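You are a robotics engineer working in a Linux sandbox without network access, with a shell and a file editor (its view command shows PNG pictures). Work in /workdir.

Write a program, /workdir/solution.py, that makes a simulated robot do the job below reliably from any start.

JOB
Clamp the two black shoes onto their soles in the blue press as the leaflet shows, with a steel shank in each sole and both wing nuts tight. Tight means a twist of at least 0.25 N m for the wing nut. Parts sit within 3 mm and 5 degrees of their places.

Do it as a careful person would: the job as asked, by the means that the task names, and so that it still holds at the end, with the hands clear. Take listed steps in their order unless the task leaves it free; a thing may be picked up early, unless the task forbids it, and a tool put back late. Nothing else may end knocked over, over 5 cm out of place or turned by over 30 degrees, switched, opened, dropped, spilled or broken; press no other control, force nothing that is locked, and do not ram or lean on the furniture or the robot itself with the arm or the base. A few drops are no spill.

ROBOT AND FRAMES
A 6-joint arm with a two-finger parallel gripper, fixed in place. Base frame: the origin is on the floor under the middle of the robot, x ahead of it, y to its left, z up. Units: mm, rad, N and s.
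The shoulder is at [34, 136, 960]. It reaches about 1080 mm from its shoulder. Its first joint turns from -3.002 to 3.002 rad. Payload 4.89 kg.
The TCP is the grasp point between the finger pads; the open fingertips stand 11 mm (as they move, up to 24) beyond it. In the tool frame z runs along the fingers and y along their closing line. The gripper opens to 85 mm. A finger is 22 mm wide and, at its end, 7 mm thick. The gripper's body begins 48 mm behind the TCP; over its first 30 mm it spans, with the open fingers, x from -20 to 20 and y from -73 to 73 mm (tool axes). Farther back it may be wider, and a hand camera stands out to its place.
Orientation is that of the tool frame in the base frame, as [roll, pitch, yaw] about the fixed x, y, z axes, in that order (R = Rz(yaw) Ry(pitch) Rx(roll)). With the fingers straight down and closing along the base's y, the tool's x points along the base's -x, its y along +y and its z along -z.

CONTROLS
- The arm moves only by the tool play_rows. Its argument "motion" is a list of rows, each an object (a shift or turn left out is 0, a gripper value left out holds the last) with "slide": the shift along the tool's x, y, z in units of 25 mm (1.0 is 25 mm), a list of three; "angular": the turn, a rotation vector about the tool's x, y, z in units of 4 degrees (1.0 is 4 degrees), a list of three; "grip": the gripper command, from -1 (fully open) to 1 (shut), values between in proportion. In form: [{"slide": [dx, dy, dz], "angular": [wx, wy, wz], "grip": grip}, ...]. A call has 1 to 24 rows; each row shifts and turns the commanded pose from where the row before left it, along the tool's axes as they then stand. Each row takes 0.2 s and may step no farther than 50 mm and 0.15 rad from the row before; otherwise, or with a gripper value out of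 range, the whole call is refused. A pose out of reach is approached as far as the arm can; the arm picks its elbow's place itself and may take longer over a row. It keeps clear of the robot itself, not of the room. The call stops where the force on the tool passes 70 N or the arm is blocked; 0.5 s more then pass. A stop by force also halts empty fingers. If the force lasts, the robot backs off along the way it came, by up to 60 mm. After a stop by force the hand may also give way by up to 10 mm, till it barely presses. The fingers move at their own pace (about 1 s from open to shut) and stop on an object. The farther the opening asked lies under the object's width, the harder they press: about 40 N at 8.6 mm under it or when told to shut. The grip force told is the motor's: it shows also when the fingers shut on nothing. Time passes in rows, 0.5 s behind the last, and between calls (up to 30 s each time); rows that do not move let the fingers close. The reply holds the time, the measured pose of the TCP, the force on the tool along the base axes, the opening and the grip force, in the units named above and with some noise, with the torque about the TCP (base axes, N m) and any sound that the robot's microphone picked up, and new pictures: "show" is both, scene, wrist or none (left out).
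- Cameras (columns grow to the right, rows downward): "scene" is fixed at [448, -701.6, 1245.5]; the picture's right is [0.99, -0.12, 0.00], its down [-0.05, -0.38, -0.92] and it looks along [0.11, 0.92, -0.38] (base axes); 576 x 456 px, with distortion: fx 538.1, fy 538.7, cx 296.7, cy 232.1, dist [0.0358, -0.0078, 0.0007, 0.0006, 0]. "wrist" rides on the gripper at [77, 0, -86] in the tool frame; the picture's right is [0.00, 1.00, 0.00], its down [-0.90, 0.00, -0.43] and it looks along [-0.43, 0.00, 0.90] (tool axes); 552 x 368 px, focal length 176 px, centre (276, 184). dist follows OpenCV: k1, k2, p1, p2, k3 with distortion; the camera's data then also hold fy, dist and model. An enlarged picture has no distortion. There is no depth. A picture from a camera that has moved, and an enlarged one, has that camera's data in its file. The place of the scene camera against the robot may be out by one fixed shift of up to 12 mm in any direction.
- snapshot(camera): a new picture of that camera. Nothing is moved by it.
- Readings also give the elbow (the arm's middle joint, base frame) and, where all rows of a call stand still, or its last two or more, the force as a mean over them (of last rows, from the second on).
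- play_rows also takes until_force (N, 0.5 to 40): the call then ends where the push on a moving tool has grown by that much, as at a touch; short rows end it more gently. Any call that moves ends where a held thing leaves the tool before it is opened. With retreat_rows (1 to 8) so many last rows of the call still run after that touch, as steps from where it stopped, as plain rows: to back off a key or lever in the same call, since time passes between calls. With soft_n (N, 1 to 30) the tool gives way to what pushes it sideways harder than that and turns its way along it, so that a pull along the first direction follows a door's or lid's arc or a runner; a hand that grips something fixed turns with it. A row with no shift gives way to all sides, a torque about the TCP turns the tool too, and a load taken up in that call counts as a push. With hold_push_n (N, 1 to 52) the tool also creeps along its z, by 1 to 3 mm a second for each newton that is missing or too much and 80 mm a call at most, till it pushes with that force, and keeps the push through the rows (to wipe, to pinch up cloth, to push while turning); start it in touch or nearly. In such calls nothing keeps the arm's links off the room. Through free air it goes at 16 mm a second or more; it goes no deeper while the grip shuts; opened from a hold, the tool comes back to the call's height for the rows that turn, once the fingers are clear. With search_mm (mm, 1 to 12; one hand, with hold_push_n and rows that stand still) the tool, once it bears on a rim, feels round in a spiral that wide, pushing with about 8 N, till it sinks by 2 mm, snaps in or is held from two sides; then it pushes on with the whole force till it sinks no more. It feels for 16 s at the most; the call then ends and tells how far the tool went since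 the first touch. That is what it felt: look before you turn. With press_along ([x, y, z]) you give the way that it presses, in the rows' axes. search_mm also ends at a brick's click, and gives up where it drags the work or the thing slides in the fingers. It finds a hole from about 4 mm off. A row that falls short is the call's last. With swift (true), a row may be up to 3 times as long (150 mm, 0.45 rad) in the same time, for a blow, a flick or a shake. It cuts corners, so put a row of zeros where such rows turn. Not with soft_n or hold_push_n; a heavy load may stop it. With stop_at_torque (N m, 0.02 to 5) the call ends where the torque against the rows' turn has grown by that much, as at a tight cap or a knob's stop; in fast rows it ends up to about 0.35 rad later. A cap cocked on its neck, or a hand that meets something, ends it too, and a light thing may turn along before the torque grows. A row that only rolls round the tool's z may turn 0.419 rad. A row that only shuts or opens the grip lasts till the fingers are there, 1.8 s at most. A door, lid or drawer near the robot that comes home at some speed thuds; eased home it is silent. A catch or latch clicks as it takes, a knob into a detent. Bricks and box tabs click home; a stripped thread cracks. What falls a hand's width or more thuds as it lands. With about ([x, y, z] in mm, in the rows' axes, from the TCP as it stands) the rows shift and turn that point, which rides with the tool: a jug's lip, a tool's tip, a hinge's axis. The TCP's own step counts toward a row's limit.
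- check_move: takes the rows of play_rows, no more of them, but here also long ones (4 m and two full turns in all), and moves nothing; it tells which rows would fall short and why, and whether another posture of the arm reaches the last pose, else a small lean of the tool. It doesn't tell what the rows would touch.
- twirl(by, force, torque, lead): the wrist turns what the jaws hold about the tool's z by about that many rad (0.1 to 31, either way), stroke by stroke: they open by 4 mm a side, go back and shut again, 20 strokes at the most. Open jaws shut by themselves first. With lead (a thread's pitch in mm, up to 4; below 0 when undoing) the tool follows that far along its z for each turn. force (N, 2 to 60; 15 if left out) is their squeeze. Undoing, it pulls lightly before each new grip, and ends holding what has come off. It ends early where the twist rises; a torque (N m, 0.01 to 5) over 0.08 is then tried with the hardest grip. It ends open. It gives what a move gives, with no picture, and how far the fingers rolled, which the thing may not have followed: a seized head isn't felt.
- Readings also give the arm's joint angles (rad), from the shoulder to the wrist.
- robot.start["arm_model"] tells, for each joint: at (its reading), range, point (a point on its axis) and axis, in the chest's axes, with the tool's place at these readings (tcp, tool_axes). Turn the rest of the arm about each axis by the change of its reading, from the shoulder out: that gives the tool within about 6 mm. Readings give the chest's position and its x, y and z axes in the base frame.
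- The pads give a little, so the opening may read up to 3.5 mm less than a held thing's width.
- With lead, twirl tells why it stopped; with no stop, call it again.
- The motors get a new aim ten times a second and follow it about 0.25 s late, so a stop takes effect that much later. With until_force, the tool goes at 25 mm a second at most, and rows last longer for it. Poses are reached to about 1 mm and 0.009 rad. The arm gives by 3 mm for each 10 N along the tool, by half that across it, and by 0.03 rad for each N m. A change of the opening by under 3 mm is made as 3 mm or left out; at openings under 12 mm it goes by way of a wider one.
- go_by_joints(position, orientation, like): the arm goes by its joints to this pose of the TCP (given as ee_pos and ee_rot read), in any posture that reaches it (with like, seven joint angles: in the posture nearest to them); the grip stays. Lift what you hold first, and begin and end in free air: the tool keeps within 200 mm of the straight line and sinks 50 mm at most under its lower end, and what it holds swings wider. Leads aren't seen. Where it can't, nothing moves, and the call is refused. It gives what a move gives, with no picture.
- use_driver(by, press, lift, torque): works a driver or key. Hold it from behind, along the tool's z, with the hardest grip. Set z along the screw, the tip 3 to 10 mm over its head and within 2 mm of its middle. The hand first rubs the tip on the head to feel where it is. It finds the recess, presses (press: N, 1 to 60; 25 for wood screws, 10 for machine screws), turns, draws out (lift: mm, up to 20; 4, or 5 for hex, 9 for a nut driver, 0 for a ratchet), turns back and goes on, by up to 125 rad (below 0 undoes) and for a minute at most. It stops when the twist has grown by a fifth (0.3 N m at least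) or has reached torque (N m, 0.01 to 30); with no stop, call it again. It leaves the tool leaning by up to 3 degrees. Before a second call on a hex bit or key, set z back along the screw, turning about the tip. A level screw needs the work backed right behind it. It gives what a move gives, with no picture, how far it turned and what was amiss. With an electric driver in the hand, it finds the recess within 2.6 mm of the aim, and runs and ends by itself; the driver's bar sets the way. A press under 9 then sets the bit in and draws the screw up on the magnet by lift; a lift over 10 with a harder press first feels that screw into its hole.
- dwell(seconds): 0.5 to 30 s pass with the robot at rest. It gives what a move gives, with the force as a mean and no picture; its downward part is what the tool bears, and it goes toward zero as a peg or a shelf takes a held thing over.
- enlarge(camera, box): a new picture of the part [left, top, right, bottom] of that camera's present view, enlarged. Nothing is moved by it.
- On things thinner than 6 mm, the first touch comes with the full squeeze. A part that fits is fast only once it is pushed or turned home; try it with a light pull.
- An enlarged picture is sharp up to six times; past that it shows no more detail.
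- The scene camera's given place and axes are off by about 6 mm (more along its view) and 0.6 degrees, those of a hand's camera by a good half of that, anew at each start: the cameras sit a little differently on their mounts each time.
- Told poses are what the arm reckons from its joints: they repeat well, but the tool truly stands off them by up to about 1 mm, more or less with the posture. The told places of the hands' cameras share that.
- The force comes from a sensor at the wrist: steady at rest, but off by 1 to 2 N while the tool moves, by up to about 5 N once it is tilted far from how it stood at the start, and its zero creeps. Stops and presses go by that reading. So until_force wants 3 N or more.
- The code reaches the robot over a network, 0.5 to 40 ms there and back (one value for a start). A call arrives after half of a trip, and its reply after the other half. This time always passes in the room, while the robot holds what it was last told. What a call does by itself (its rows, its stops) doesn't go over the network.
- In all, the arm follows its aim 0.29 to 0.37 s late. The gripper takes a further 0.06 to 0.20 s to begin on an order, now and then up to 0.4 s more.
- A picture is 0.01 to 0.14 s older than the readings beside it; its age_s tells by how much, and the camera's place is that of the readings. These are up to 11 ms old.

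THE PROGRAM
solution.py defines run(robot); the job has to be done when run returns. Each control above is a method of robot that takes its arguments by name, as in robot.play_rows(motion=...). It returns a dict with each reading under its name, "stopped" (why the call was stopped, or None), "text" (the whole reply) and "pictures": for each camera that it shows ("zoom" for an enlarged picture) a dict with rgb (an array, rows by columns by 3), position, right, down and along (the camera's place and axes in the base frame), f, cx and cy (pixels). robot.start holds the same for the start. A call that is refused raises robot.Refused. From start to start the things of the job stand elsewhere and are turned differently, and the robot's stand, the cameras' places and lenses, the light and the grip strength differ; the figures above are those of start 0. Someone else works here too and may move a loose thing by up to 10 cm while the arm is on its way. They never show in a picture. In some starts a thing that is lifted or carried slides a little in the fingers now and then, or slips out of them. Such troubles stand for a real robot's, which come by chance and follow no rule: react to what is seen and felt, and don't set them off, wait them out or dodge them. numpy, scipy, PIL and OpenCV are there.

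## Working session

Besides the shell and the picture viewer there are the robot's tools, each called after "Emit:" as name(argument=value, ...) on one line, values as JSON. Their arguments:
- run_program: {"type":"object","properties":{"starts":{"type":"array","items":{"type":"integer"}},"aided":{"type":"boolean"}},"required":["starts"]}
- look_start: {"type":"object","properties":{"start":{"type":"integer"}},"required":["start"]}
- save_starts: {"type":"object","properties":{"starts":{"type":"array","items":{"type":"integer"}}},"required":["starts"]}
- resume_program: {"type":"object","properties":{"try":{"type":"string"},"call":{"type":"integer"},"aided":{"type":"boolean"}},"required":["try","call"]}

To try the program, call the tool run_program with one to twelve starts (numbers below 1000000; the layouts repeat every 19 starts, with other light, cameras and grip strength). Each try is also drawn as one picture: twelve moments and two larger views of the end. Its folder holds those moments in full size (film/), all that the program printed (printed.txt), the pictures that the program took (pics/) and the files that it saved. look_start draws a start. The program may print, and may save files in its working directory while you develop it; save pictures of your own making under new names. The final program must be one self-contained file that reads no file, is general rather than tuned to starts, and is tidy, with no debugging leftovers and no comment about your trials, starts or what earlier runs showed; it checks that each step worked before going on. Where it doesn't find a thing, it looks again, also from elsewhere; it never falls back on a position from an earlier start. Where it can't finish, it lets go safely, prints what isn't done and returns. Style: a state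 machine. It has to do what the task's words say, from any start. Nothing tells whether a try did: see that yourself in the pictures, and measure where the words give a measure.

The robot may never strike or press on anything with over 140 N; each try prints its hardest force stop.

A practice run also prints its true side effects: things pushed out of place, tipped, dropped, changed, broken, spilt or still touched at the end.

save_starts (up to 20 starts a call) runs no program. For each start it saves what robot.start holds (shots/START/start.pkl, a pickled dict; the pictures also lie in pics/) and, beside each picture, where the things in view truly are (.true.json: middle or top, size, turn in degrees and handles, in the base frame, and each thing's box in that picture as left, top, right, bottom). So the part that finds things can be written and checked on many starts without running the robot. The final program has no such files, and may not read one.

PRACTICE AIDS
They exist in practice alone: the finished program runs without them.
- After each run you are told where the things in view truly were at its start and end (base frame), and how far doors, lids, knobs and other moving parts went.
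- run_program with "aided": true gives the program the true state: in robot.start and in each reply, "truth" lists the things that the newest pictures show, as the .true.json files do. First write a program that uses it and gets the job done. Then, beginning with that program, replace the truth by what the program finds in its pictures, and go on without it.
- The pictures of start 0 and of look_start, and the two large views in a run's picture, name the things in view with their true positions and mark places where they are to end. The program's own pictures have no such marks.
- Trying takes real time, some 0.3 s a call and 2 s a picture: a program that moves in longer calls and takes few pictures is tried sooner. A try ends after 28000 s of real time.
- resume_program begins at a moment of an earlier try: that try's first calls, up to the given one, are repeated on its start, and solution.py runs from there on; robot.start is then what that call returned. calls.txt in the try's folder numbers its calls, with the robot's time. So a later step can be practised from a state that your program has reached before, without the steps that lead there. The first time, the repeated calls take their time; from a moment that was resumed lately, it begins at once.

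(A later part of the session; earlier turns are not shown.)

```bash
cd /workdir; cat src/d_parts.py src/e_vision.py
```

```text
# ---------------------------------------------------------------- the things

BENCH_HEIGHT = 740.0
BENCH_FRONT, BENCH_BACK, BENCH_SIDE = -165.0, 335.0, 562.0
PLATE_TOP, PAD_TOP, COLLAR_TOP, BEAM_TOP, STUD_TOP = 16.0, 22.1, 119.4, 137.9, 154.0
STUD_X, STUD_Y, SOLE_Y = -19.8, 116.15, 50.0
SOLE_FLOOR, SOLE_RIM, SOLE_WAIST, GUIDE_HEIGHT = 6.0, 11.7, 59.6, 11.0
RECESS = np.array([-30.4, 3.4, 3.0])
LAST_HOLE = np.array([-72.0, 0.0, 75.0])
SADDLE_PIN_X, SADDLE_BAR_Z = -70.0, 15.2
SADDLE_BAR, SADDLE_LEG = np.array([0, 0, 23.1]), np.array([75.75, 0, -2])
REST_TOP = 51.5
# A wing nut's hub is held best at this angle to its wings, and is this wide there.
HUB_FLAT, HUB_WIDTH, THREAD_PITCH = 22.5, 18.7, 1.5
WING_SPAN, WING_TIP_Z = 45.0, 18.2
UPRIGHT = turn(EX, 90)

# Colours as log(red / green) and log(green / blue), against the footprints on the press.
GUM, BRASS, RED = (0.33, 0.55), (0.22, 0.8), (0.81, 0.01)
DARK_WOOD, PALE_WOOD, GREY, SLATE = (0.25, 0.34), (0.1, 0.23), (-0.012, -0.042), (-0.035, -0.09)

# The left sole and shoe; the right ones are their mirror images.
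SOLE_OUTLINE = np.array([
    [113.2, 16.5], [108.0, 24.2], [92.0, 30.8], [75.9, 35.8], [56.0, 39.8], [39.0, 41.8],
    [25.1, 40.5], [9.0, 37.8], [-10.0, 33.2], [-30.0, 31.7], [-61.8, 29.1], [-81.1, 29.9],
    [-93.8, 27.7], [-102.1, 24.8], [-109.4, 18.7], [-112.7, 11.1], [-112.7, -11.2],
    [-109.4, -18.7], [-102.0, -24.8], [-93.9, -27.6], [-82.1, -29.8], [-66.0, -29.4],
    [-30.0, -25.6], [-17.0, -25.1], [-8.0, -26.7], [10.2, -33.6], [26.1, -39.3], [39.1, -42.7],
    [56.0, -42.9], [74.0, -41.5], [92.9, -37.7], [102.1, -35.0], [111.2, -29.2], [113.2, -24.7]])
GUIDE_PINS = np.array([[-110.0, 22.5], [-110.0, -22.5], [102.5, 30.5], [105.5, -36.5]])
# The x and height of each cross-section, and how far its profile is the toe's rather than the heel's.
SHOE_SECTIONS = np.array([
    [-109.6, 27.4, 0], [-104, 51.1, 0], [-96, 72.4, -0.1], [-82, 75, 0], [-58, 75, -0.05], [-28, 75, 0],
    [-10, 69.9, 0.1], [10, 56.9, 0.35], [25, 47.9, 0.55], [39, 39.2, 1.1], [70, 30.5, 1.05],
    [92, 29.2, 1.1], [103, 24.7, 1.2], [109.7, 20.6, 1.05]])
# A share of the height, and the shares of the width there at the heel and at the toe.
SHOE_PROFILE = np.array([[0, 0.98, 0.99], [0.1, 1, 1], [0.35, 0.92, 0.97], [0.55, 0.8, 0.93], [0.75, 0.62, 0.77],
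                         [0.9, 0.4, 0.6], [0.975, 0.255, 0.28], [1, 0, 0]])
SHOE_TOPLINE = np.array([
    [-105.6, -4.0, 37.6], [-101.5, -10.7, 47.9], [-94.4, -15.0, 53.2], [-80.4, -18.3, 51.9],
    [-56.1, -19.2, 44.2], [-22.0, -16.4, 41.0], [-11.4, -16.6, 42.5], [9.4, -22.0, 38.9],
    [23.4, -21.0, 41.6], [30.2, -15.1, 41.8], [32.1, -0.4, 41.6], [30.3, 15.2, 41.9],
    [23.2, 22.8, 41.3], [7.9, 26.6, 39.0], [-10.6, 23.9, 42.1], [-29.3, 23.5, 41.1],
    [-55.7, 19.9, 44.6], [-83.4, 17.7, 52.1], [-94.4, 15.0, 53.2], [-101.5, 10.7, 47.9],
    [-105.6, 4.0, 37.6]])


def sided(outline, side):
    """The outline of a left thing for side 1, its mirror image for side -1."""
    mirrored = np.array(outline, float)[::side]
    mirrored[:, 1] *= side
    return mirrored


def press_shape():
    shape = Shape(4).box(-123.6, 123.6, -135.9, 135.9, 0, PLATE_TOP - 0.8)
    shape.box(-122, 122, -101.9, 101.9, PLATE_TOP, PAD_TOP - 0.4)
    for side in (1, -1):
        shape.ring(sided(SOLE_OUTLINE + [0, SOLE_Y], side), PAD_TOP, wall=0)
        for x, y in sided(GUIDE_PINS + [0, SOLE_Y], side):
            shape.fill(circle(4.3, x, y, 6), PAD_TOP - 2, PAD_TOP + GUIDE_HEIGHT)
        for x in (-108.4, 108.4):
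            shape.ring(circle(5.2, x, side * 121, 12), PLATE_TOP + 1.5, wall=0)
        for radius, z0, z1 in ((8.7, PLATE_TOP, 26.2), (4.9, 26.2, STUD_TOP - 1), (10.5, 109.4, COLLAR_TOP)):
            shape.prism(circle(radius, STUD_X, side * STUD_Y, 16), z0, z1)
    return shape


def sole_shape(side):
    outline = inset(sided(SOLE_OUTLINE, side), -0.6) - [0.25, 0]
    shape = Shape(3, hiding=False).ring(outline, SOLE_RIM).ring(outline, 0, -EZ)
    shape.ring(inset(outline, 1.3), SOLE_RIM, wall=0)
    shape.spacing = 1.5
    shape.ring(sided(rectangle(-38.9, 38.9, -7.2, 7.2) + RECESS[:2], side), SOLE_FLOOR + 0.5, wall=0)
    for half in (outline[outline[:, 0] < 0], outline[outline[:, 0] > -12]):
        shape.fill(half[ConvexHull(half).vertices], 0, SOLE_FLOOR)
    return shape.painted(np.c_[0.85 * outline, np.full(len(outline), SOLE_FLOOR)], GUM)


def shoe_shape(side):
    outline = inset(SOLE_OUTLINE, 3.3) - [0.25, 0]
    up, heel, toe = np.r_[SHOE_PROFILE, SHOE_PROFILE[-2::-1] * [1, -1, -1]].T
    arches = []
    for x, height, blend in SHOE_SECTIONS:
        left = np.interp(x, *outline[outline[:, 1] > 0][::-1].T)
        right = np.interp(x, *outline[outline[:, 1] < 0].T)
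        across = (left + right + (left - right) * (heel + blend * (toe - heel))) / 2
        arches.append(sided(np.c_[x * np.where(up > 0, 1, 0.993), across, height * up], side))
    shape = Shape(4).loft(np.array(arches))
    shape.spacing = 2
    topline = sided(SHOE_TOPLINE, side)
    for a, b in zip(topline, np.roll(topline, -1, axis=0)):
        face = unit(np.cross(b - a, EZ)) + 2 * EZ
        shape.edge(a, b, face, face)
    for radius in (4, 5.2):
        shape.ring(circle(radius, *LAST_HOLE[:2]), LAST_HOLE[2], wall=0)
    return shape.painted(np.linspace([-90, 0, 50], [100, 0, 15], 20), GREY, PALE_WOOD)


def shank_shape():
    corner = np.array([[38.3, 2.3], [37.1, 5.2], [34.2, 6.38]])
    half = np.r_[corner, (corner * [-1, 1])[::-1]]
    outline = np.r_[half, -half]
    shape = Shape(2).ring(outline, 2.2).ring(outline, 0, -EZ, wall=0).fill(outline, 0, 2.2)
    return shape.painted(np.linspace([-34, -3, 2], [34, 3, 2], 20), GREY)


def saddle_shape():
    shape = Shape(3).box(-83.8, 83.8, -11.9, 11.9, SADDLE_BAR_Z, 31)
    shape.prism(np.array([[67.7, -28], [83.8, -30.8], [83.8, SADDLE_BAR_Z], [67.7, SADDLE_BAR_Z]]),
                -11.9, 11.9, UPRIGHT)
    shape.prism(circle(3.5, SADDLE_PIN_X, 0, 8), -1, SADDLE_BAR_Z)
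    skin = np.r_[np.linspace([-78, 0, 23], [76, 0, 23], 16), np.linspace([76, 0, 10], [76, 0, -22], 8)]
    return shape.painted(skin, DARK_WOOD)


def beam_shape():
    shape = Shape(3).box(-131.1, 131.1, -14, 14, -9, 9)
    for x, z in itertools.product((-STUD_Y, STUD_Y), (-9, 9)):
        shape.ring(circle(5.8, x), z, np.sign(z) * EZ, wall=0)
    return shape.painted(np.linspace([-105, -8, 0], [105, 8, 0], 20), RED)


def washer_shape():
    shape = Shape(1.5).prism(circle(14, corners=32), 0, 2).ring(circle(5.4), 2, wall=0)
    return shape.painted(np.c_[circle(10), np.full(24, 2)], GREY)


def nut_shape():
    shape = Shape(1.5).prism(circle(10.47), 0, 11.2).ring(circle(5.25), 11.2, wall=0)
    shape.ring(circle(5.25), 0, -EZ, wall=0)
    wing = np.array([[9.8, 2.6], [18.8, 5.5], [22.6, 18.2], [21.7, 21.3], [12.8, 21.3], [9.7, 11.4]])
    for yaw in (0, 180):
        shape.prism(wing, -2.05, 2.05, turn(EZ, yaw) @ UPRIGHT)
    return shape.painted(np.c_[circle(7.8), np.full(24, 10)], BRASS)


def board_shape():
    shape = Shape(4).box(-110, 110, -28, 28, 0, 6)
    shape.prism(circle(3.9, 83.2, 0, 8), 6, 15).prism(circle(3.9, 18, 0, 8), 6, 24)
    return shape.painted(np.c_[circle(1) * [100, 24], np.full(24, 6)], SLATE)


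def rest_shape():
    shape = Shape(4).box(-80, 92, -20, 20, 0, 5)
    shape.box(-52, -40, -16.3, 16.3, 5, REST_TOP).box(40, 52, -16.3, 16.3, 5, REST_TOP)
    return shape.painted(np.c_[circle(1) * [80, 16] + [6, 0], np.full(24, 5)], PALE_WOOD)


def room_shape():
    """The walls, the leaflet on its stand, and the fixture on the right of the work place."""
    shape = Shape(500).box(BENCH_BACK, 900, -2000, 900, -700, 1500).box(-2000, 900, BENCH_SIDE, 900, -700, 1500)
    shape.spacing = 15
    shape.prism(np.array([[131, 0], [325, 0], [262, 270], [250, 270]]), -213, 213, UPRIGHT)
    return shape.box(-125, 110, -900, -563, 0, 10).box(-95, 110, -900, -580, 10, 105)


@functools.cache
def fingers_shape(opening):
    tip, inner = fingertip(opening), opening / 2
    knuckle = 62 + 12 * opening / FULL_OPENING
    shape = Shape(5)
    across = turn(EZ, 90) @ UPRIGHT
    for pose in (across, turn(EZ, 180) @ across):
        shape.prism(np.array([[0, 0], [0, -38], [14, -38], [13, -24], [7.3, 0]]) + [inner, tip], -11, 11, pose)
        shape.prism(np.array([[2, -38], [2, -52], [32, -58], [32, -47], [14, -35]]) + [inner, tip], -14, 14, pose)
        shape.prism(np.array([[inner + 2, tip - 39], [min(inner, 7), -85], [knuckle, -92], [knuckle, -58],
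                              [inner + 31, tip - 47]]), -19.5, 19.5, pose)
    return shape.box(-20, 20, -14, 14, -75, -53).prism(circle(37.5, corners=12), -100, -70)


def palm_shape():
    shape = Shape(12).prism(circle(42, corners=12), -140, -70).prism(circle(45, corners=12), -320, -140)
    return shape.box(-64, -40, -25, 25, -140, -80).box(40, 102, -22, 22, -128, -88)


def finger_edges():
    """The outlines of the open finger pads as the hand's camera sees them, in the tool frame."""
    shape = Shape(1)
    for side in (1, -1):
        for a, b in (([-10.4, 42.6, -12], [-10.4, 42.6, 8]), ([-8, 42.6, 10.65], [7, 42.6, 10.65]),
                     ([9, 44, 10.65], [9, 48.5, 10.65])):
            shape.edge(*sided([a, b], side), EZ, EZ)
    return shape.edges


PRESS, ROOM, PALM = press_shape(), room_shape(), palm_shape()
LINK = Shape(20).prism(circle(46, corners=12), -62, 110)


# ---------------------------------------------------------------- seeing

OPPONENT = np.array([[0.33, 0.33, 0.33], [0.7, -0.7, 0.0], [0.35, 0.35, -0.7]], np.float32)
WHITE_OUT = float(np.log(259))


def sample(image, pixels, smooth=cv2.INTER_LINEAR):
    """The image's values at an array of pixel positions; zero outside."""
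    pixels = np.asarray(pixels, np.float32)
    grid = np.clip(pixels.reshape(-1, pixels.shape[-2], 2), -99, 9999)
    return cv2.remap(image, grid, None, smooth).reshape(pixels.shape[:-1] + image.shape[2:])


def edge_field(rgb, blur):
    """The squared colour gradient, as a vector at twice the gradient's angle."""
    colour = cv2.GaussianBlur(rgb @ OPPONENT.T, (0, 0), blur)
    gx = cv2.Scharr(colour, -1, 1, 0, scale=1 / 32)
    gy = cv2.Scharr(colour, -1, 0, 1, scale=1 / 32)
    return np.dstack([(gx * gx - gy * gy).sum(axis=2), (2 * gx * gy).sum(axis=2)])


def faint_level(rgb):
    """The squared gradient at which an edge counts half."""
    return (1.2 + 0.018 * cv2.GaussianBlur(rgb.mean(axis=2), (0, 0), 3)) ** 2


def tint_of(levels):
    return levels[..., :2] - levels[..., 1:]


def doubled(normals):
    x, y = normals[..., 0], normals[..., 1]
    return np.stack([x * x - y * y, 2 * x * y], axis=-1)


def told_pose(picture):
    pose = shift(*picture["position"])
    axes = np.c_[picture["right"], picture["down"], picture["along"]]
    pose[:3, :3] = Rotation.from_matrix(axes).as_matrix()
    return pose


class View:
    """A picture with its camera's pose, and the things that may hide others in it."""

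    def __init__(self, picture, pose, white=(0.0, 0.0), blockers=()):
        self.rgb = np.asarray(picture["rgb"], np.float32)
        self.size = np.array(self.rgb.shape[1::-1])
        self.focal = picture["f"]
        self.centre = np.array([picture["cx"], picture["cy"]]) - 0.5
        self.pose, self.white, self.blockers = pose, np.array(white), blockers
        self.levels = np.log(cv2.GaussianBlur(self.rgb, (0, 0), 0.8) + 6)
        self.likeness, self.plan, self.hits = map(functools.cache, (self.likeness, self.plan, self.hits))
        self.field = edge_field(self.rgb, 0.6)
        self.faint = faint_level(self.rgb)

    @property
    def eye(self):
        return self.pose[:3, 3]

    def likeness(self, tints, grown=1):
        """For each pixel, from 0 to 1, how well it fits one of the colours, with sheen and glare."""
        best = np.full(self.faint.shape, 0.0 if tints else 1.0, np.float32)
        red, green, blue = cv2.split(self.levels)
        glare = np.clip((np.exp(red) - 136) / 90, 0, 1)
        for tint, washed in itertools.product(tints, (0, 0.5, 1)):
            depth = 1 - washed * np.maximum(0.5 * glare, 0.28 * (max(tint) > 0.5))
            warm, yellow = (white + depth * part for white, part in zip(self.white.tolist(), tint))
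            red_off, green_off = red - np.minimum(blue + yellow + warm, WHITE_OUT), green - np.minimum(blue + yellow, WHITE_OUT)
            errors = (red_off - green_off) / (0.04 + 0.1 * depth * abs(tint[0])), green_off / (0.06 + 0.1 * depth * abs(tint[1]))
            best = np.maximum(best, np.exp(-0.5 * (errors[0] ** 2 + errors[1] ** 2)))
        return cv2.dilate(np.minimum(1.5 * best, 1), np.ones((grown, grown)))

    def plan(self, cell):
        """The part of the bench that lies well in view."""
        corners = self.on_level(rectangle(0, self.size[0], 0, self.size[1]), 0)[:, :2]
        low = np.max([corners.min(axis=0), self.eye[:2] - [360, 230], [BENCH_FRONT - 10, -680]], axis=0)
        high = np.min([corners.max(axis=0), self.eye[:2] + [360, 230], [BENCH_BACK, BENCH_SIDE]], axis=0)
        return Plan(self, low, np.maximum(high, low + 50), cell)

    def hits(self, kind, levels):
        """Rough scores and poses for things of that kind, lying ready or fallen onto one of the levels."""
        plan, likeness = self.plan(kind.cell), self.likeness(kind.shape.tints)
        postures = [*kind.postures, *(shift(z=level) @ fallen for level in levels
                                      for fallen in kind.landings + kind.leanings)]
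        return [(score * (0.4 + 0.6 * sample(likeness, self.project(apply(pose, kind.shape.skin))).mean()), pose)
                for posture in postures for score, pose in plan.candidates(kind.shape, posture, kind.period)[:20]]

    def colour_match(self, shape, pose, others):
        """How well each point of the thing's skin that shows has its colours."""
        skin = apply(pose, shape.skin)
        return sample(self.likeness(shape.tints), self.project(skin))[self.shows(skin, others)]

    def pixels(self, local):
        return local[..., :2] / np.maximum(local[..., 2:], 1) * self.focal + self.centre

    def project(self, points):
        return self.pixels(apply(inv(self.pose), points))

    def on_level(self, pixels, z):
        rays = np.c_[(pixels - self.centre) / self.focal, np.ones(len(pixels))] @ self.pose[:3, :3].T
        return self.eye + rays * (z - self.eye[2]) / np.minimum(rays[:, 2:], -0.2)

    def shows(self, points, others=()):
        pixels = self.project(points)
        shown = np.all((pixels > 3) & (pixels < self.size - 4), axis=1)
        rays = unit(points - self.eye)
        for shape, pose in [*self.blockers, *others]:
            back, toward = inv(pose), apply(pose, shape.ball[0]) - self.eye
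            near = shown & (toward @ toward - (rays @ toward) ** 2 < shape.ball[1] ** 2)
            if shape.hiding and near.any():
                shown[near] = ~shape.hides(apply(back, self.eye), apply(back, points[near]), -0.3)
        return shown

    def edges_of(self, shape, pose, others=()):
        edges, outline = shape.seen_from(apply(inv(pose), self.eye))
        shown = self.shows(apply(pose, edges[:, 0]), others)
        return edges[shown], outline[shown]

    def trace(self, edges, in_camera):
        """Where the edges lie in the picture, and their normals there."""
        pixels = self.pixels(apply(in_camera, edges[:, 0]))
        tangents = unit(self.pixels(apply(in_camera, edges[:, 0] + edges[:, 1])) - pixels)
        return pixels, tangents[:, ::-1] * [1, -1]

    def crossings(self, pixels, normals, reach, tints=()):
        """Offsets along the normals at which the picture has edges, their strengths, and
        from 0 to 1 how credible each is as an edge of a thing of these colours."""
        steps = np.arange(-np.ceil(reach) - 1, np.ceil(reach) + 1.1, 0.5)
        spots = pixels[:, None] + steps[:, None] * normals[:, None]
        power = np.maximum(np.einsum("nkj,nj->nk", sample(self.field, spots, cv2.INTER_CUBIC), doubled(normals)), 0)
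        before, here, after = power[:, :-2], power[:, 1:-1], power[:, 2:]
        offsets = steps[1:-1] + 0.25 * np.clip((after - before) / (2 * here - before - after + 1e-6), -1, 1)
        peaks = here * (here > before) * (here >= after) / np.maximum(sample(self.faint, pixels), 1)[:, None]
        credit = peaks / (1 + peaks) * (0.3 + 0.7 * sample(self.likeness(tints, 5), spots[:, 1:-1]))
        best = np.argsort(-peaks * credit, axis=1)[:, :4]
        return [np.take_along_axis(values, best, 1) for values in (offsets, np.sqrt(peaks), credit)]


def match_edges(sights, place, spread, reach, start=None, tints=()):
    """Finds the parameters at which model edges lie on the pictures' edges.

    sights is a list of (view, edges); place(parameters) gives the model's pose in each view's
    camera; spread is the expected size of each parameter, and reach how far (mm) to look.
    Returns the parameters and, for each view, how well each edge point is borne out."""
    spread = np.asarray(spread, float)
    free = np.flatnonzero(spread)
    values = np.zeros(len(spread)) if start is None else np.array(start, float)
    support = []
    for share in (1, 0.7, 0.5, 0.3, 0.15, 0, 0):
        poses = place(values)
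        varied = [place(values + 1e-3 * spread * (np.arange(len(spread)) == k)) for k in free]
        blocks = []
        for index, (view, edges) in enumerate(sights):
            pixels, normals = view.trace(edges, poses[index])
            scale = view.focal / max(np.linalg.norm(apply(poses[index], edges[:, 0].mean(axis=0))), 1)
            width = max(0.8, 0.25 * scale, min(0.5 * reach * scale * share, 20))
            slopes = [np.sum((view.pixels(apply(v[index], edges[:, 0])) - pixels) * normals, axis=1)
                      for v in varied]
            offsets, strengths, credit = view.crossings(pixels, normals, 2.5 * width, tints)
            blocks.append((1e3 * np.array(slopes).T / width, offsets / width, strengths, credit))
        slopes, offsets, strengths, credit = map(np.concatenate, zip(*blocks))
        appeal = credit * np.sqrt(strengths)
        step = np.zeros(len(free))
        for _ in range(4):
            weights = appeal * np.exp(-0.5 * (offsets - (slopes @ step)[:, None]) ** 2)
            weights /= weights.sum(axis=1, keepdims=True) + 0.3
            weights *= min(1.0, 40.0 * len(sights) / len(weights))
            normal = (slopes.T * weights.sum(axis=1)) @ slopes + 0.25 * np.eye(len(free))
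            pull = slopes.T @ (weights * offsets).sum(axis=1) - 0.25 * values[free] / spread[free]
            step = np.linalg.solve(normal, pull)
        values[free] += step * spread[free]
        near = np.exp(-0.25 * (offsets - (slopes @ step)[:, None]) ** 2)
        borne = (near * credit).max(axis=1)
        support = np.split(borne, np.cumsum([len(edges) for _, edges in sights])[:-1])
    return values, support


def rarity(normals):
    """Weights under which a long thing's few end points count about as much as its sides."""
    leverage = np.sum(normals @ np.linalg.inv(normals.T @ normals + 4 * np.eye(2)) * normals, axis=1) ** 0.8
    return leverage / leverage.mean()


def spread_of(xy, z, tilt, yaw):
    return np.r_[xy, xy, z, np.radians([tilt, tilt, yaw])]


def align(shape, pose, views, spread, reach, others=(), frame=None, start=None):
    """Refines a pose in the views. Returns it with a score from 0 to 1.

    The spread holds along and about the axes of the frame: by default the bench's, at the thing."""
    frame = shift(*pose[:3, 3]) if frame is None else frame
    in_frame = inv(frame) @ pose
    delta, score = np.zeros(6) if start is None else start, 0.0

    def moved(values):
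        return frame @ shift(*values[:3]) @ spin(values[3:]) @ in_frame

    for distance in (reach, min(reach, 1.0)):
        sights = [(view, *view.edges_of(shape, moved(delta), others)) for view in views]
        sights = [sight for sight in sights if len(sight[1]) >= 12]
        if not sights:
            return pose, 0.0
        cameras = [inv(view.pose) for view, _, _ in sights]
        delta, support = match_edges([sight[:2] for sight in sights], lambda values: cameras @ moved(values),
                                     spread, distance, delta, shape.tints)
        weights = np.concatenate([rarity(view.trace(edges, camera @ moved(delta))[1]) * np.where(outline, 1.0, 0.5)
                                  for camera, (view, edges, outline) in zip(cameras, sights)])
        score = np.concatenate(support) @ weights / (weights.sum() + 3)
    return moved(delta), score


class Plan:
    """A view redrawn as if taken straight down, for finding things anywhere in it.

    For each of a set of edge directions it holds how strong such an edge is near each cell."""

    DIRECTIONS, TILE = 12, 40

    def __init__(self, view, low, high, cell):
        self.view, self.cell, self.low = view, cell, np.array(low, float)
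        xs, ys = (np.arange(a, b, cell / 2) for a, b in zip(low, high))
        points = np.dstack([*np.meshgrid(xs, ys), np.zeros((len(ys), len(xs)))])
        pixels = view.project(points)
        rgb = sample(cv2.GaussianBlur(view.rgb, (0, 0), 0.2 * cell * view.focal / view.eye[2]), pixels)
        inside = np.all((pixels > 1) & (pixels < view.size - 2), axis=2).astype(np.uint8)
        field = edge_field(rgb, 0.6) * cv2.erode(inside, np.ones((5, 5)))[..., None]
        power = np.linalg.norm(field, axis=2) + 1e-6
        strength = power / (power + 2 * faint_level(rgb) + 0.5 * cv2.blur(power, (13, 13)))
        maps = []
        for angle in np.arange(self.DIRECTIONS) * 2 * np.pi / self.DIRECTIONS:
            agreement = np.maximum(field @ np.float32([np.cos(angle), np.sin(angle)]) / power, 0) ** 4
            near = cv2.GaussianBlur(cv2.dilate(strength * agreement, np.ones((3, 3))), (0, 0), 0.9)
            maps.append((255 * near[::2, ::2]).astype(np.uint8))
        self.border = int(260 / cell)
        maps = np.pad(maps, ((0, 0), *[(self.border, self.border + self.TILE)] * 2))
        self.windows = np.lib.stride_tricks.sliding_window_view(maps, (self.TILE, self.TILE), (1, 2))
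        self.tiles = [(x, y) for y in range(0, len(ys) // 2, self.TILE) for x in range(0, len(xs) // 2, self.TILE)
                      if inside[2 * y:2 * (y + self.TILE), 2 * x:2 * (x + self.TILE)].mean() > 0.1]

    def candidates(self, shape, posture, period):
        """Scores and poses at which the shape, lying in that posture, may be."""
        edges = shape.edges @ posture[:3, :3].T
        edges[:, 0] += posture[:3, 3]
        order = np.random.default_rng(0).permutation(len(edges))
        edges, creased = edges[order], shape.creased[order]
        radius = np.linalg.norm(edges[:, 0, :2], axis=1).max()
        yaws = np.arange(0, max(period, 1), np.degrees(1.8 * self.cell / radius))
        turns = Rotation.from_euler("z", yaws[:, None], degrees=True).as_matrix()
        eye = self.view.eye
        shrink = 1 - np.median(edges[creased, 0, 2]) / eye[2]
        found = []
        for tile in self.tiles:
            middle = self.low + (np.array(tile) + self.TILE // 2) * self.cell
            origin = np.r_[eye[:2] + (middle - eye[:2]) * shrink, 0]
            eyes = (eye - origin) @ turns
            facing = [eyes @ edges[:, k].T > np.sum(edges[:, k] * edges[:, 0], axis=1) for k in (2, 3)]
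            shown = (facing[0] != facing[1]) | (facing[0] & creased)
            picked = np.argsort(~shown, axis=1, kind="stable")[:, :min(96, shown.sum(axis=1).min())]
            ends = [(edges[picked, 0] + k * edges[picked, 1]) @ turns.transpose(0, 2, 1) + origin - eye
                    for k in (0, 1)]
            start, end = (eye[:2] - rays[..., :2] * eye[2] / rays[..., 2:] for rays in ends)
            angles = np.arctan2(*(end - start).transpose(2, 0, 1)) * -1
            direction = np.round(angles * self.DIRECTIONS / np.pi).astype(int) % self.DIRECTIONS
            cells = np.round((start - self.low) / self.cell).astype(int) + self.border - self.TILE // 2
            cells = np.clip(cells, 0, np.array(self.windows.shape[2:0:-1]) - 1)
            scores = self.windows[direction, cells[..., 1], cells[..., 0]].sum(axis=1, dtype=np.uint16)
            best = scores.max(axis=0)
            peaks = np.argwhere(best == cv2.dilate(best, np.ones((5, 5))))
            for y, x in peaks[np.argsort(best[tuple(peaks.T)])[-4:]]:
                place = origin[:2] + (np.array([x, y]) - self.TILE // 2) * self.cell * shrink
                found.append((best[y, x] / 255 / picked.shape[1],
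                              flat(*place, 0, yaws[scores[:, y, x].argmax()]) @ posture))
        return sorted(found, key=lambda hit: -hit[0])


def find_press(view, low, high):
    """The press's pose on a bench top near the level 0, and its score."""
    hits = Plan(view, low, high, 4).candidates(PRESS, np.eye(4), 360)
    fits = [align(PRESS, pose, [view], spread_of(10, 10, 0.01, 4), 10) for _, pose in hits[:5]]
    return max(fits, key=lambda fit: fit[1], default=(None, 0.0))


def calibrate(pictures, tools, mount, press):
    """Fits the camera's pose on the tool and the press's pose to pictures of the press and
    the open fingers, taken at these tool poses. Returns both and the worst picture's score."""
    count = len(pictures)
    views = [View(picture, tool @ mount) for picture, tool in zip(pictures, tools)]
    sights = [(view, view.edges_of(PRESS, press)[0]) for view in views]
    sights += [(view, finger_edges()) for view in views]
    spread = np.r_[spread_of(4, 4, 0.4, 0.4), spread_of(10, 10, 0, 2), [0.3] * 3 * count]

    def place(values):
        camera = nudged(mount, values[:6])
        slack = values[12:].reshape(count, 3)
        return [inv(shift(*off) @ tool @ camera) @ nudged(press, values[6:12])
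                for off, tool in zip(slack, tools)] + [inv(camera)] * count

    values = None
    for used, reach in ((count, 16), (count, 4), (2 * count, 5), (2 * count, 1)):
        values, support = match_edges(sights[:used], place, spread, reach, values)
    return nudged(mount, values[:6]), nudged(press, values[6:12]), min(np.mean(s) for s in support)
```

```bash
cd /workdir; cat src/f_bench.py src/g_plan.py
```

```text
# ---------------------------------------------------------------- what lies on the bench

# The scores from which a thing counts as found: in a survey, and where it is expected.
SEEN, SEEN_AGAIN = 0.5, 0.38


def best_fit(fits):
    return max(fits, key=lambda fit: fit[1], default=(None, 0.0))


def grounded(shape, pose):
    """The pose raised or lowered until the shape touches the bench top."""
    return shift(z=-apply(pose, shape.points)[:, 2].min()) @ pose


class Kind:
    """A kind of loose thing, the postures in which it lies ready, and the rolls and leans with which it may land.
    Upright on the bench top, it stands at the slope.

    It looks the same after a turn by period about its z, and much the same after the flips; cell is the
    size of its details, and wobble how many degrees it may lean out of a posture. In a close search, other
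    things' edges score less than sure for it."""

    def __init__(self, name, shape, postures=(np.eye(4),), period=360, cell=4.0, wobble=1.0, side=0,
                 flips=(), rolls=(0,), slope=0.0, leans=(), sure=0.44):
        self.name, self.shape, self.side, self.flips, self.sure = name, shape, side, flips, sure
        self.postures, self.period, self.cell, self.wobble = postures, period, cell, wobble
        self.landings = [grounded(shape, turn(EX, roll) if roll else turn(EY, slope)) for roll in rolls]
        self.leanings = [grounded(shape, turn(EY, lean)) for lean in leans]

    def fit(self, pose, views, others, reach, wobble=0.3):
        """The pose refined in the nearest views, and a score for its edges and colours."""
        views = [view for view in views if view.shows(apply(pose, self.shape.skin)).mean() > 0.3]
        views = sorted(views, key=lambda view: np.linalg.norm(view.eye - pose[:3, 3]))[:3]
        yaw = np.degrees(reach / self.shape.ball[1]) if self.period else 0
        pose, score = align(self.shape, pose, views, spread_of(reach, reach, wobble, yaw), reach, others)
        sunk = -apply(pose, self.shape.points)[:, 2].min()
        if sunk > 1.5:
            pose, raised = align(self.shape, shift(z=sunk) @ pose, views, spread_of(reach, 0, 0, yaw), reach, others)
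            score = max(raised, score - 0.01 * sunk)
        matches = [view.colour_match(self.shape, pose, others) for view in views]
        in_sight = max(map(len, matches), default=0) / len(self.shape.skin)
        if in_sight == 0:
            return pose, 0.0
        return pose, score * min(1.0, 0.4 + 1.2 * in_sight) * min(1.0, 0.55 + 0.5 * np.concatenate(matches).mean())

    def settle(self, pose, views, others):
        """Refines a pose that is nearly right; it stays level unless it is seen to lean."""
        leaning, leaning_score = self.fit(pose, views, others, 2, max(1.5, self.wobble / 2))
        up = leaning[:3, :3] @ self.resting(leaning, self.postures)[2, :3]
        if up[2] > np.cos(np.radians(1 + self.wobble)):
            level, score = self.fit(nudged(leaning, np.r_[0, 0, 0, np.cross(up, EZ)]), views, others, 1.5, 0)
            if score > leaning_score - 0.03:
                return level, score
        return leaning, leaning_score

    def polish(self, pose, views, others, flips=(), wobble=0.0):
        """The best fit from several places and leans around a pose."""
        wobble, length = max(wobble, self.wobble), self.shape.ball[1]
        starts = [shift(z=z) @ pose for z in (0, -5, 5)] + [pose @ shift(x) for x in (-10, 10) if length > 30]
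        pose, score = best_fit(self.fit(start, views, others, 4) for start in starts)
        pose, score = best_fit([(pose, score), *(self.fit(pose @ flip, views, others, 4) for flip in flips)])
        leans = [0 * EX, *(sign * pose[:3, axis] for sign in (1, -1) for axis in range(3) if abs(pose[2, axis]) < 0.7)]
        leaning, leaning_score = best_fit(
            self.fit(nudged(pose, np.r_[0, 0, 0, np.radians(1.3 * wobble) * lean]), views, others, 3, wobble)
            for lean in (leans if wobble > 3 else leans[:1]))
        return (leaning, leaning_score) if leaning_score > score + 0.012 else (pose, score)

    def search(self, views, others, levels=(), guesses=()):
        """The likeliest pose anywhere in the views, and its score. With levels, the thing may have fallen."""
        def taken(pose):
            skin = apply(pose, self.shape.skin)
            depths = {ROOM: 1, **{kind.shape: 5 for kind in ON_BENCH if kind.name == self.name}}
            return any(np.mean(shape.distance(apply(inv(at), skin)) < depths.get(shape, -4)) > 0.25
                       for shape, at in others)

        def possible(pose):
            borne = apply(pose, self.shape.points)[:, 2].min() < 25 or clearance([(self.shape, pose)], others, 9) < 9
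            return borne and not taken(pose) and (self not in STEEL or abs(pose[2, 2]) > 0.6)

        tried, most = [], 24 if levels else 10
        for _, pose in sorted((hit for view in views for hit in view.hits(self, levels)), key=lambda hit: -hit[0]):
            if len(tried) < most and not any(self.offset(pose, other) < 4 for other in tried) and possible(pose):
                tried.append(pose)
        fits = [self.fit(pose, views, others, 6) for pose in [*tried, *guesses]]
        fits = sorted((fit for fit in fits if possible(fit[0])), key=lambda fit: -fit[1])
        fits = [self.polish(pose, views, others, self.flips, 10 * bool(levels))
                for pose, score in fits[:most // 5] if score > 0.25]
        return best_fit(fit for fit in fits if possible(fit[0]))

    def resting(self, pose, postures=()):
        """Of these postures and those in which the thing lies on the bench top, the nearest to the pose."""
        return max([*postures, *self.landings], key=lambda posture: pose[2, :3] @ posture[2, :3])

    def twins(self, pose):
        """The poses in which the thing looks the same as in this one."""
        return [pose @ turn(EZ, yaw) for yaw in range(0, 360, self.period or 30)]

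    def offset(self, a, b):
        return np.linalg.norm(apply(a, self.shape.skin) - apply(b, self.shape.skin), axis=1).mean()


BEAM = Kind("beam", beam_shape(), [shift(z=9)], 180, rolls=(0, 90))
SHOES = {side: Kind("shoe", shoe_shape(side), side=side, rolls=(0, 118, -110)) for side in (1, -1)}
SOLES = {side: Kind("sole", sole_shape(side), side=side) for side in (1, -1)}
BOARD = Kind("board", board_shape(), flips=[turn(EZ, 180)])
REST = Kind("rest", rest_shape(), cell=2.5, flips=[turn(EZ, 180), flat(12, 0, 0, 180)])
SHANK = Kind("shank", shank_shape(), [shift(z=2), shift(z=18)], 180, 2.5, leans=(-18, 18), sure=0.78)
WASHER = Kind("washer", washer_shape(), [shift(z=2), shift(z=18)], 0, 2.5, sure=0.5)
NUT = Kind("wing nut", nut_shape(), [shift(z=2)], 180, 1.5, 6.0, rolls=(0, 90, -90, 127, -127))
SADDLE = Kind("saddle", saddle_shape(),
              [shift(z=13) @ turn(EX, 90), shift(z=13) @ turn(EX, -90), shift(z=37),
               shift(z=18) @ turn(EY, -10.7), shift(z=31) @ turn(EX, 180)],
              360, 2.5, 6.0, rolls=(0, 90, -90, 180), slope=-10.7, sure=0.58,
              flips=[shift(*SADDLE_BAR) @ turn(axis, 180) @ shift(*-SADDLE_BAR) for axis in (EX, EY, EZ)])
STEEL = (SHANK, WASHER)
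ON_BENCH = [BEAM, *SHOES.values(), *SOLES.values(), BOARD, BOARD, SHANK, SHANK, WASHER, WASHER,
            NUT, NUT, SADDLE, SADDLE, REST, REST]


# ---------------------------------------------------------------- planning

STAND_OFF = 70.0
# Grasps that cost this much serve only to bring a thing to where it can be taken better.
MAKESHIFT = 100.0
# Places along a left sole or shoe with nearly parallel sides: x, the middle's y, and the sides' yaw.
WAIST = ((-15, 3.7, 0.5), (-22, 3.4, 2.0), (-34, 2.8, 3.0), (-48, 1.4, 4.0), (-64, 0.1, 1.5), (-78, 0, 0))


class Grasp:
    """A tool pose in a thing's frame, at which the fingers end at the given tip.

    Beside a thin thing the fingers go deeper by dig, or until they touch what it lies on."""

    def __init__(self, cost, width, spare, tip, yaw=0.0, pitch=0.0, posture=np.eye(4), dig=0.0):
        self.cost, self.width, self.opening, self.dig = cost + abs(pitch) / 8, width, round(width + 2 * spare), dig
        corner = shift(z=11 * abs(np.sin(np.radians(pitch))))
        self.pose = inv(posture) @ corner @ hand(*tip, yaw, pitch) @ shift(z=-fingertip(width))


@functools.cache
def grasps_for(kind):
    """The ways to take a thing of that kind, the best first."""
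    side, ends, on_side, grasps = kind.side, (0, 180), (turn(EX, 90), turn(EX, -90)), []
    if kind.name == "sole":
        for (x, y, skew), yaw, pitch in itertools.product(WAIST[2:], ends, (0, 12, 24, -18)):
            grasps.append(Grasp(MAKESHIFT * (yaw > 0) - x / 4, SOLE_WAIST, 5.5, (x, side * y, 2.0), yaw + side * skew, pitch))
    elif kind.name == "shoe":
        for (x, y, skew), yaw, pitch in itertools.product(WAIST[:2], ends, (0, 14, 28, -14, -28)):
            cost = MAKESHIFT * (yaw > 0) + abs(x + 15) + max(pitch, 0)
            grasps.append(Grasp(cost, 53, 7, (x, side * min(y, 2.6), 13), yaw + side * skew, pitch))
        for posture, yaw, pitch in itertools.product(on_side, ends, (0, 14, -14)):
            tip = apply(posture, [-21, side * 2.6, LAST_HOLE[2] / 2]) - 14 * EZ
            grasps.append(Grasp(MAKESHIFT + 20, LAST_HOLE[2], 5, tip, yaw, pitch, posture))
    elif kind is SHANK:
        for x, yaw in itertools.product((-25, -29, -10), ends):
            grasps.append(Grasp(abs(x + 25) / 10, 12.6, 6, (x, 0, 1), posture=turn(EZ, yaw), dig=2.7))
    elif kind is BEAM:
        for x, yaw, pitch in itertools.product((-5, -18, -30), ends, (0, 15)):
            grasps.append(Grasp(-x / 5, 28, 6, (x, 0, -6), 0, pitch, turn(EZ, yaw)))
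            grasps.append(Grasp(-x / 5, 18, 6, (x, 0, -6), 0, pitch, turn(EZ, yaw) @ turn(EX, 90)))
    elif kind is WASHER:
        grasps = [Grasp(0, 27, 6, (0, 0, 1), yaw, dig=4.5) for yaw in range(0, 360, 30)]
    elif kind is NUT:
        for yaw, pitch, side in itertools.product(ends, (0, 14, -14, 26, -26), (1, -1)):
            grasps += [Grasp(MAKESHIFT * (pitch != 0) + 6 - spare, HUB_WIDTH, spare, (0, 0, 1), yaw + side * HUB_FLAT, pitch)
                       for spare in (6, 3)]
            grasps.append(Grasp(MAKESHIFT + 10, 4.2, 6, (12 * side, 0, 12), yaw, pitch))
            grasps.append(Grasp(MAKESHIFT + 15, WING_SPAN, 4, (0, 0, 7), yaw + 90, pitch))
        for landing, yaw, pitch in itertools.product(kind.landings[1:], (90, -90), (0, 20, -20, 42, -42, -52)):
            low_corner = np.sign(yaw * pitch) * min(abs(pitch) / 5, 11 * np.cos(np.radians(pitch)))
            tip = apply(landing, WING_TIP_Z * EZ) * EY + [0, low_corner, 1.5]
            grasps.append(Grasp(MAKESHIFT + 20, WING_SPAN, 4, tip, yaw, pitch, landing, dig=1))
    elif kind is SADDLE:
        for x, yaw, pitch in itertools.product((14, 26, 2, 40, -15, 55, -45), ends, (0, 15, -15, 30, -30, 40, -40)):
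            cost = ((x - 14) / 6) ** 2 + MAKESHIFT * (abs(x - 14) > 30)
            grasps.append(Grasp(cost, 23.8, 6, (x, 0, SADDLE_BAR_Z + 1), yaw, pitch))
            for posture in on_side:
                grasps.append(Grasp(cost, 15.8, 6, apply(posture, SADDLE_BAR + x * EX) - 7 * EZ, yaw, pitch, posture))
        for posture, yaw, pitch, down, deep in itertools.product(on_side, (90, -90), range(-28, 29, 7), (0, 6, 12), (7, 3)):
            tip = apply(posture, SADDLE_LEG - down * EZ) - deep * EZ
            grasps.append(Grasp(MAKESHIFT + 10 + down / 2 - deep, 16.1, 4.5, tip, yaw, pitch, posture))
    return sorted(grasps, key=lambda grasp: grasp.cost)


def grasps_across(shape, pose):
    """Last-resort grasps from above, for a thing that has fallen into any odd posture."""
    long = shape.ball[1] > 30
    for x, yaw in itertools.product((0, 14, -14, 28, -28, 50, -50) if long else (0,), range(0, 360, 180 if long else 30)):
        posture = inv(flat(*apply(pose, shape.ball[0])[:2], 0, yaw_of(pose) + yaw)) @ pose
        points = apply(posture, shape.points)
        section = points[np.abs(points[:, 0] - x) < 11]
        if abs(x) < points[:, 0].max() - 5 and len(section) and np.ptp(section[:, 1]) < 77:
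            low, high = section.min(axis=0), section.max(axis=0)
            for share, pitch in itertools.product((0.95, 0.7), (0, 22, -22)):
                tip = x, (low[1] + high[1]) / 2, high[2] - share * min(high[2] - low[2], 50)
                yield Grasp(2 * MAKESHIFT + abs(x) / 4 - 9 * share, high[1] - low[1], 4, tip, 0, pitch, posture)


class Thing:
    """A loose thing, with its pose or, while it is lost, the pose near which to look for it."""

    def __init__(self, kind):
        self.kind, self.shape, self.name = kind, kind.shape, kind.name
        self.pose = self.hint = None

    def lose(self, hint):
        self.pose, self.hint = None, hint


class Target:
    """Poses that are equally good to put a thing in, and those that it then comes to rest in.

    From the height entry on, the thing has to go straight down, and at the height drop it is let go.
    The marks are its points that have to be right; a tight fit may have to be felt for. The hand
    may have to come with its heading in a range, or to open wider than the grasp needs. For a
    makeshift target, any grasp will do, and a rough fit."""

    def __init__(self, poses, entry=3.0, drop=0.0, marks=None, tight=False, headings=(-180, 180),
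                 opening=0, outcomes=None, makeshift=False):
        self.poses, self.outcomes, self.entry, self.drop = poses, outcomes or poses, entry, drop
        self.marks, self.tight, self.headings, self.opening = marks, tight, headings, opening
        self.makeshift = makeshift

    def admits(self, tool):
        return tilt_of(tool) > 126 and self.headings[0] <= heading_of(tool) <= self.headings[1]

    def miss(self, thing):
        """The thing's pose as seen from the nearest of the target's poses."""
        return min((inv(pose) @ thing.pose for pose in self.poses), key=lambda miss: abs(yaw_of(miss)))


Errand = collections.namedtuple("Errand", "thing grasp target goal outcome cost")


class Planner:
    """Knows where things are, and finds grasps and ways that keep clear of them."""

    def __init__(self, arm):
        self.arm = arm
        self.things = [Thing(kind) for kind in ON_BENCH]
        self.failures = collections.Counter()

    def obstacles(self, *but):
        return [(PRESS, np.eye(4)), (ROOM, np.eye(4)),
                *((thing.shape, thing.pose) for thing in self.things if thing.pose is not None and thing not in but)]

    def hand_cost(self, tool, grasp, obstacles, opening=0):
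        """How awkward it is to bring the hand to this pose and work the fingers there."""
        lean = 180 - tilt_of(tool)
        shut, opened = fingers_shape(round(grasp.width)), fingers_shape(opening or grasp.opening)
        if lean > 54 or apply(tool, shut.points)[:, 2].min() < -2 or apply(tool, PALM.points)[:, 2].min() < 8:
            return np.inf
        reach, backed = self.arm.reach(tool), self.arm.reach(tool @ shift(z=-STAND_OFF))
        if reach is None or backed is None:
            return np.inf
        room = min(clearance([(shut, tool), (opened, tool)], obstacles, 3) + 3,
                   clearance(reach[1] + backed[1], obstacles, 18) / 3)
        for back in (4, 25, 50):
            if room > 1:
                room = clearance([(opened, tool @ shift(z=-back))], obstacles, room)
        if room <= 1:
            return np.inf
        grazing = 1 - clearance([(shut, shift(z=z) @ tool) for z in (14, 27, 40)], obstacles, 1)
        return (6 - room) ** 2 + 6 * grazing ** 2 + lean / 15 + abs(reach[0]) / 2 if grazing < 3 else np.inf

    def errand(self, thing, target, without=None, start=None):
        """The least awkward errand that brings the thing to the target, or None."""
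        obstacles, least, best = self.obstacles(thing, without), np.inf, None
        start = thing.pose if start is None else start
        for grasp in itertools.chain(grasps_for(thing.kind), grasps_across(thing.shape, start)):
            if grasp.cost >= least or grasp.cost >= MAKESHIFT and not target.makeshift:
                break
            goals = [pair for pair in zip(target.poses, target.outcomes) if target.admits(pair[0] @ grasp.pose)]
            if not goals:
                continue
            taking = grasp.cost + 3 * self.failures[grasp] + self.hand_cost(start @ grasp.pose, grasp, obstacles)
            for goal, outcome in goals:
                carrying = taking + apart(start, goal)[0] / 150
                if carrying < least:
                    tool = shift(z=target.drop) @ goal @ grasp.pose
                    cost = carrying + self.hand_cost(tool, grasp, obstacles, target.opening)
                    if cost < least:
                        least, best = cost, Errand(thing, grasp, target, goal, outcome, cost)
        return best

    def free_spots(self, thing, posture, obstacles):
        """Places on the bench top, near the thing and with room all round for it in that posture."""
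        spots, distinct = [], []
        for x, y, yaw in itertools.product(range(-100, 121, 20), range(-500, 501, 20), range(0, 360, 90)):
            spot = flat(x, y, 0, yaw)
            if apply(spot @ posture, thing.shape.points)[:, 0].min() > BENCH_FRONT + 30:
                room = clearance([(thing.shape, spot @ posture)], obstacles, 30)
                if room > 6:
                    room = clearance([(thing.shape, shift(z=40) @ spot @ posture)], obstacles, room)
                beyond_press = y * thing.pose[1, 3] < 0
                spots.append((room - apart(spot, thing.pose)[0] / 25 - 12 * beyond_press, room, spot))
        for _, room, spot in sorted(spots, key=lambda spot: -spot[0]):
            if room > 6 and len(distinct) < 40 and all(sum(apart(spot, other)) > 35 for other in distinct):
                distinct.append(spot)
        return distinct

    def parking(self, thing):
        """A target that takes the thing out of the way."""
        posture = thing.kind.resting(thing.pose)
        return Target([spot @ posture for spot in self.free_spots(thing, posture, self.obstacles())[:12]], makeshift=True)

    def stopover(self, thing, onward, aslant, posture):
        """An errand to a place on the bench top from which the thing can well be brought to the onward
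        target, or None. The thing is let go aslant and comes to rest in the posture."""
        trips = []
        for spot in self.free_spots(thing, posture, self.obstacles(thing)):
            second = self.errand(thing, onward, start=spot @ posture)
            first = second and self.errand(thing, Target([spot @ aslant], outcomes=[spot @ posture], makeshift=True))
            if first:
                trips.append((first.cost + 2 * second.cost + len(trips), first))
            if len(trips) == 5:
                break
        return min(trips, key=lambda trip: trip[0], default=(0, None))[1]

    def neighbours(self, thing, gap):
        """The loose things within the gap of this one, the nearest first."""
        gaps = [(clearance([(thing.shape, thing.pose)], [(other.shape, other.pose)], gap), other)
                for other in self.things if other is not thing and other.pose is not None and grasps_for(other.kind)]
        return [other for distance, other in sorted(gaps, key=lambda pair: pair[0]) if distance < gap]

    def loads_on(self, thing):
        """The loose things that lifting this one would take along."""
        return [other for other in self.neighbours(thing, 10)
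                if any(clearance([(thing.shape, shift(z=z) @ thing.pose)], [(other.shape, other.pose)], 1) < -1.5
                       for z in range(6, 40, 4))]

    def way(self, goal, cargo, obstacles):
        """Poses that lead low and clear to the goal with the cargo, as shapes in the tool frame."""
        def room(pose, enough):
            return clearance([(PALM, pose), *((shape, pose @ at) for shape, at in cargo)], obstacles, enough)

        start = self.arm.aim
        tall_things_about = any(thing.pose is None or thing.name == "shoe" and thing.pose[2, 3] < PLATE_TOP
                                for thing in self.things if thing.name in ("shoe", "saddle", "rest"))
        floor = 80 if tall_things_about or len(cargo) == 1 else 35
        reach, gaps = self.arm.reach(goal), [(end, room(end, 19)) for end in (start, goal)]
        if reach is None or gaps[1][1] < -3:
            raise Retry("the hand cannot stand where it should")
        winding = np.degrees(reach[0] - self.arm.angles[-1])
        inward = [shift(*np.clip(end[:2, 3], [-60, -400], [20, 400]) - end[:2, 3]) @ end for end in (start, goal)]
        middle = hand(*np.maximum((inward[0] + inward[1])[:3, 3] / 2, [-60, -400, 120]), heading_of(start) - winding / 2)
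        routes = [[goal], [*inward, goal]] if abs(winding) < 150 else [[middle, goal]]
        routes.append([inward[0], middle, inward[1], goal])
        for margin, route in itertools.product((18, 8, 3), routes):
            poses, lifts = [start, *subdivide(start, route, 12, 0.1)], []
            for pose in poses:
                needed = min(margin, *(gap - 1 + sum(apart(pose, end)) / 6 for end, gap in gaps))
                lowest = min(apply(pose @ at, shape.points)[:, 2].min() for shape, at in cargo)
                heights = np.arange(max(0, floor - lowest), 300, 8)
                lifts.append(next((z for z in heights if room(shift(z=z) @ pose, needed) >= needed), np.inf))
            if max(lifts) < np.inf:
                stations = arched(poses, lifts)
                if self.followable(stations, obstacles):
                    return corners_of(stations)
        raise Retry("no clear way")

    def followable(self, stations, obstacles):
        """Whether the arm can follow the stations, once it is away from where it stands."""
        last, away = self.arm.angles[-1], False
        for pose in stations[::-2][::-1]:
            reach = self.arm.reach(pose)
            if reach and abs(reach[0] - last) < 1.5 and clearance(reach[1][1:], obstacles, 1) >= 1:
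                last, away = reach[0], True
            elif away or np.linalg.norm((pose - stations[0])[:2, 3]) > 50:
                return False
        return away

    def within_reach(self, pose):
        """The pose, drawn toward the robot as far as is needed to reach it."""
        inward = 15 * unit(inv(self.arm.frame)[:2, 3] - pose[:2, 3])
        poses = (shift(*steps * inward) @ pose for steps in range(20))
        return next((nearer for nearer in poses if self.arm.reach(shift(z=15) @ nearer)), pose)


def arched(poses, lifts):
    """A way from the first pose to the last that rises and sinks once, and lifts each pose enough."""
    heights = np.array([pose[2, 3] for pose in poses])
    needed = heights + np.max([lifts, lifts[1:] + [0], [0] + lifts[:-1]], axis=0)
    index = np.arange(len(poses))
    ramps = np.max(needed - 14 * np.abs(index[:, None] - index), axis=1)
    arch = np.minimum(np.maximum.accumulate(ramps), np.maximum.accumulate(ramps[::-1])[::-1])
    return poses[:1] + [shift(z=z) @ pose for z, pose in zip(arch - heights, poses)] + poses[-1:]


def corners_of(poses):
    steps = np.array([difference(a, b) for a, b in zip(poses, poses[1:])])
    bends = np.abs(np.diff(steps, axis=0)).max(axis=1) > 0.005
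    return [*itertools.compress(poses[1:], bends), poses[-1]]
```

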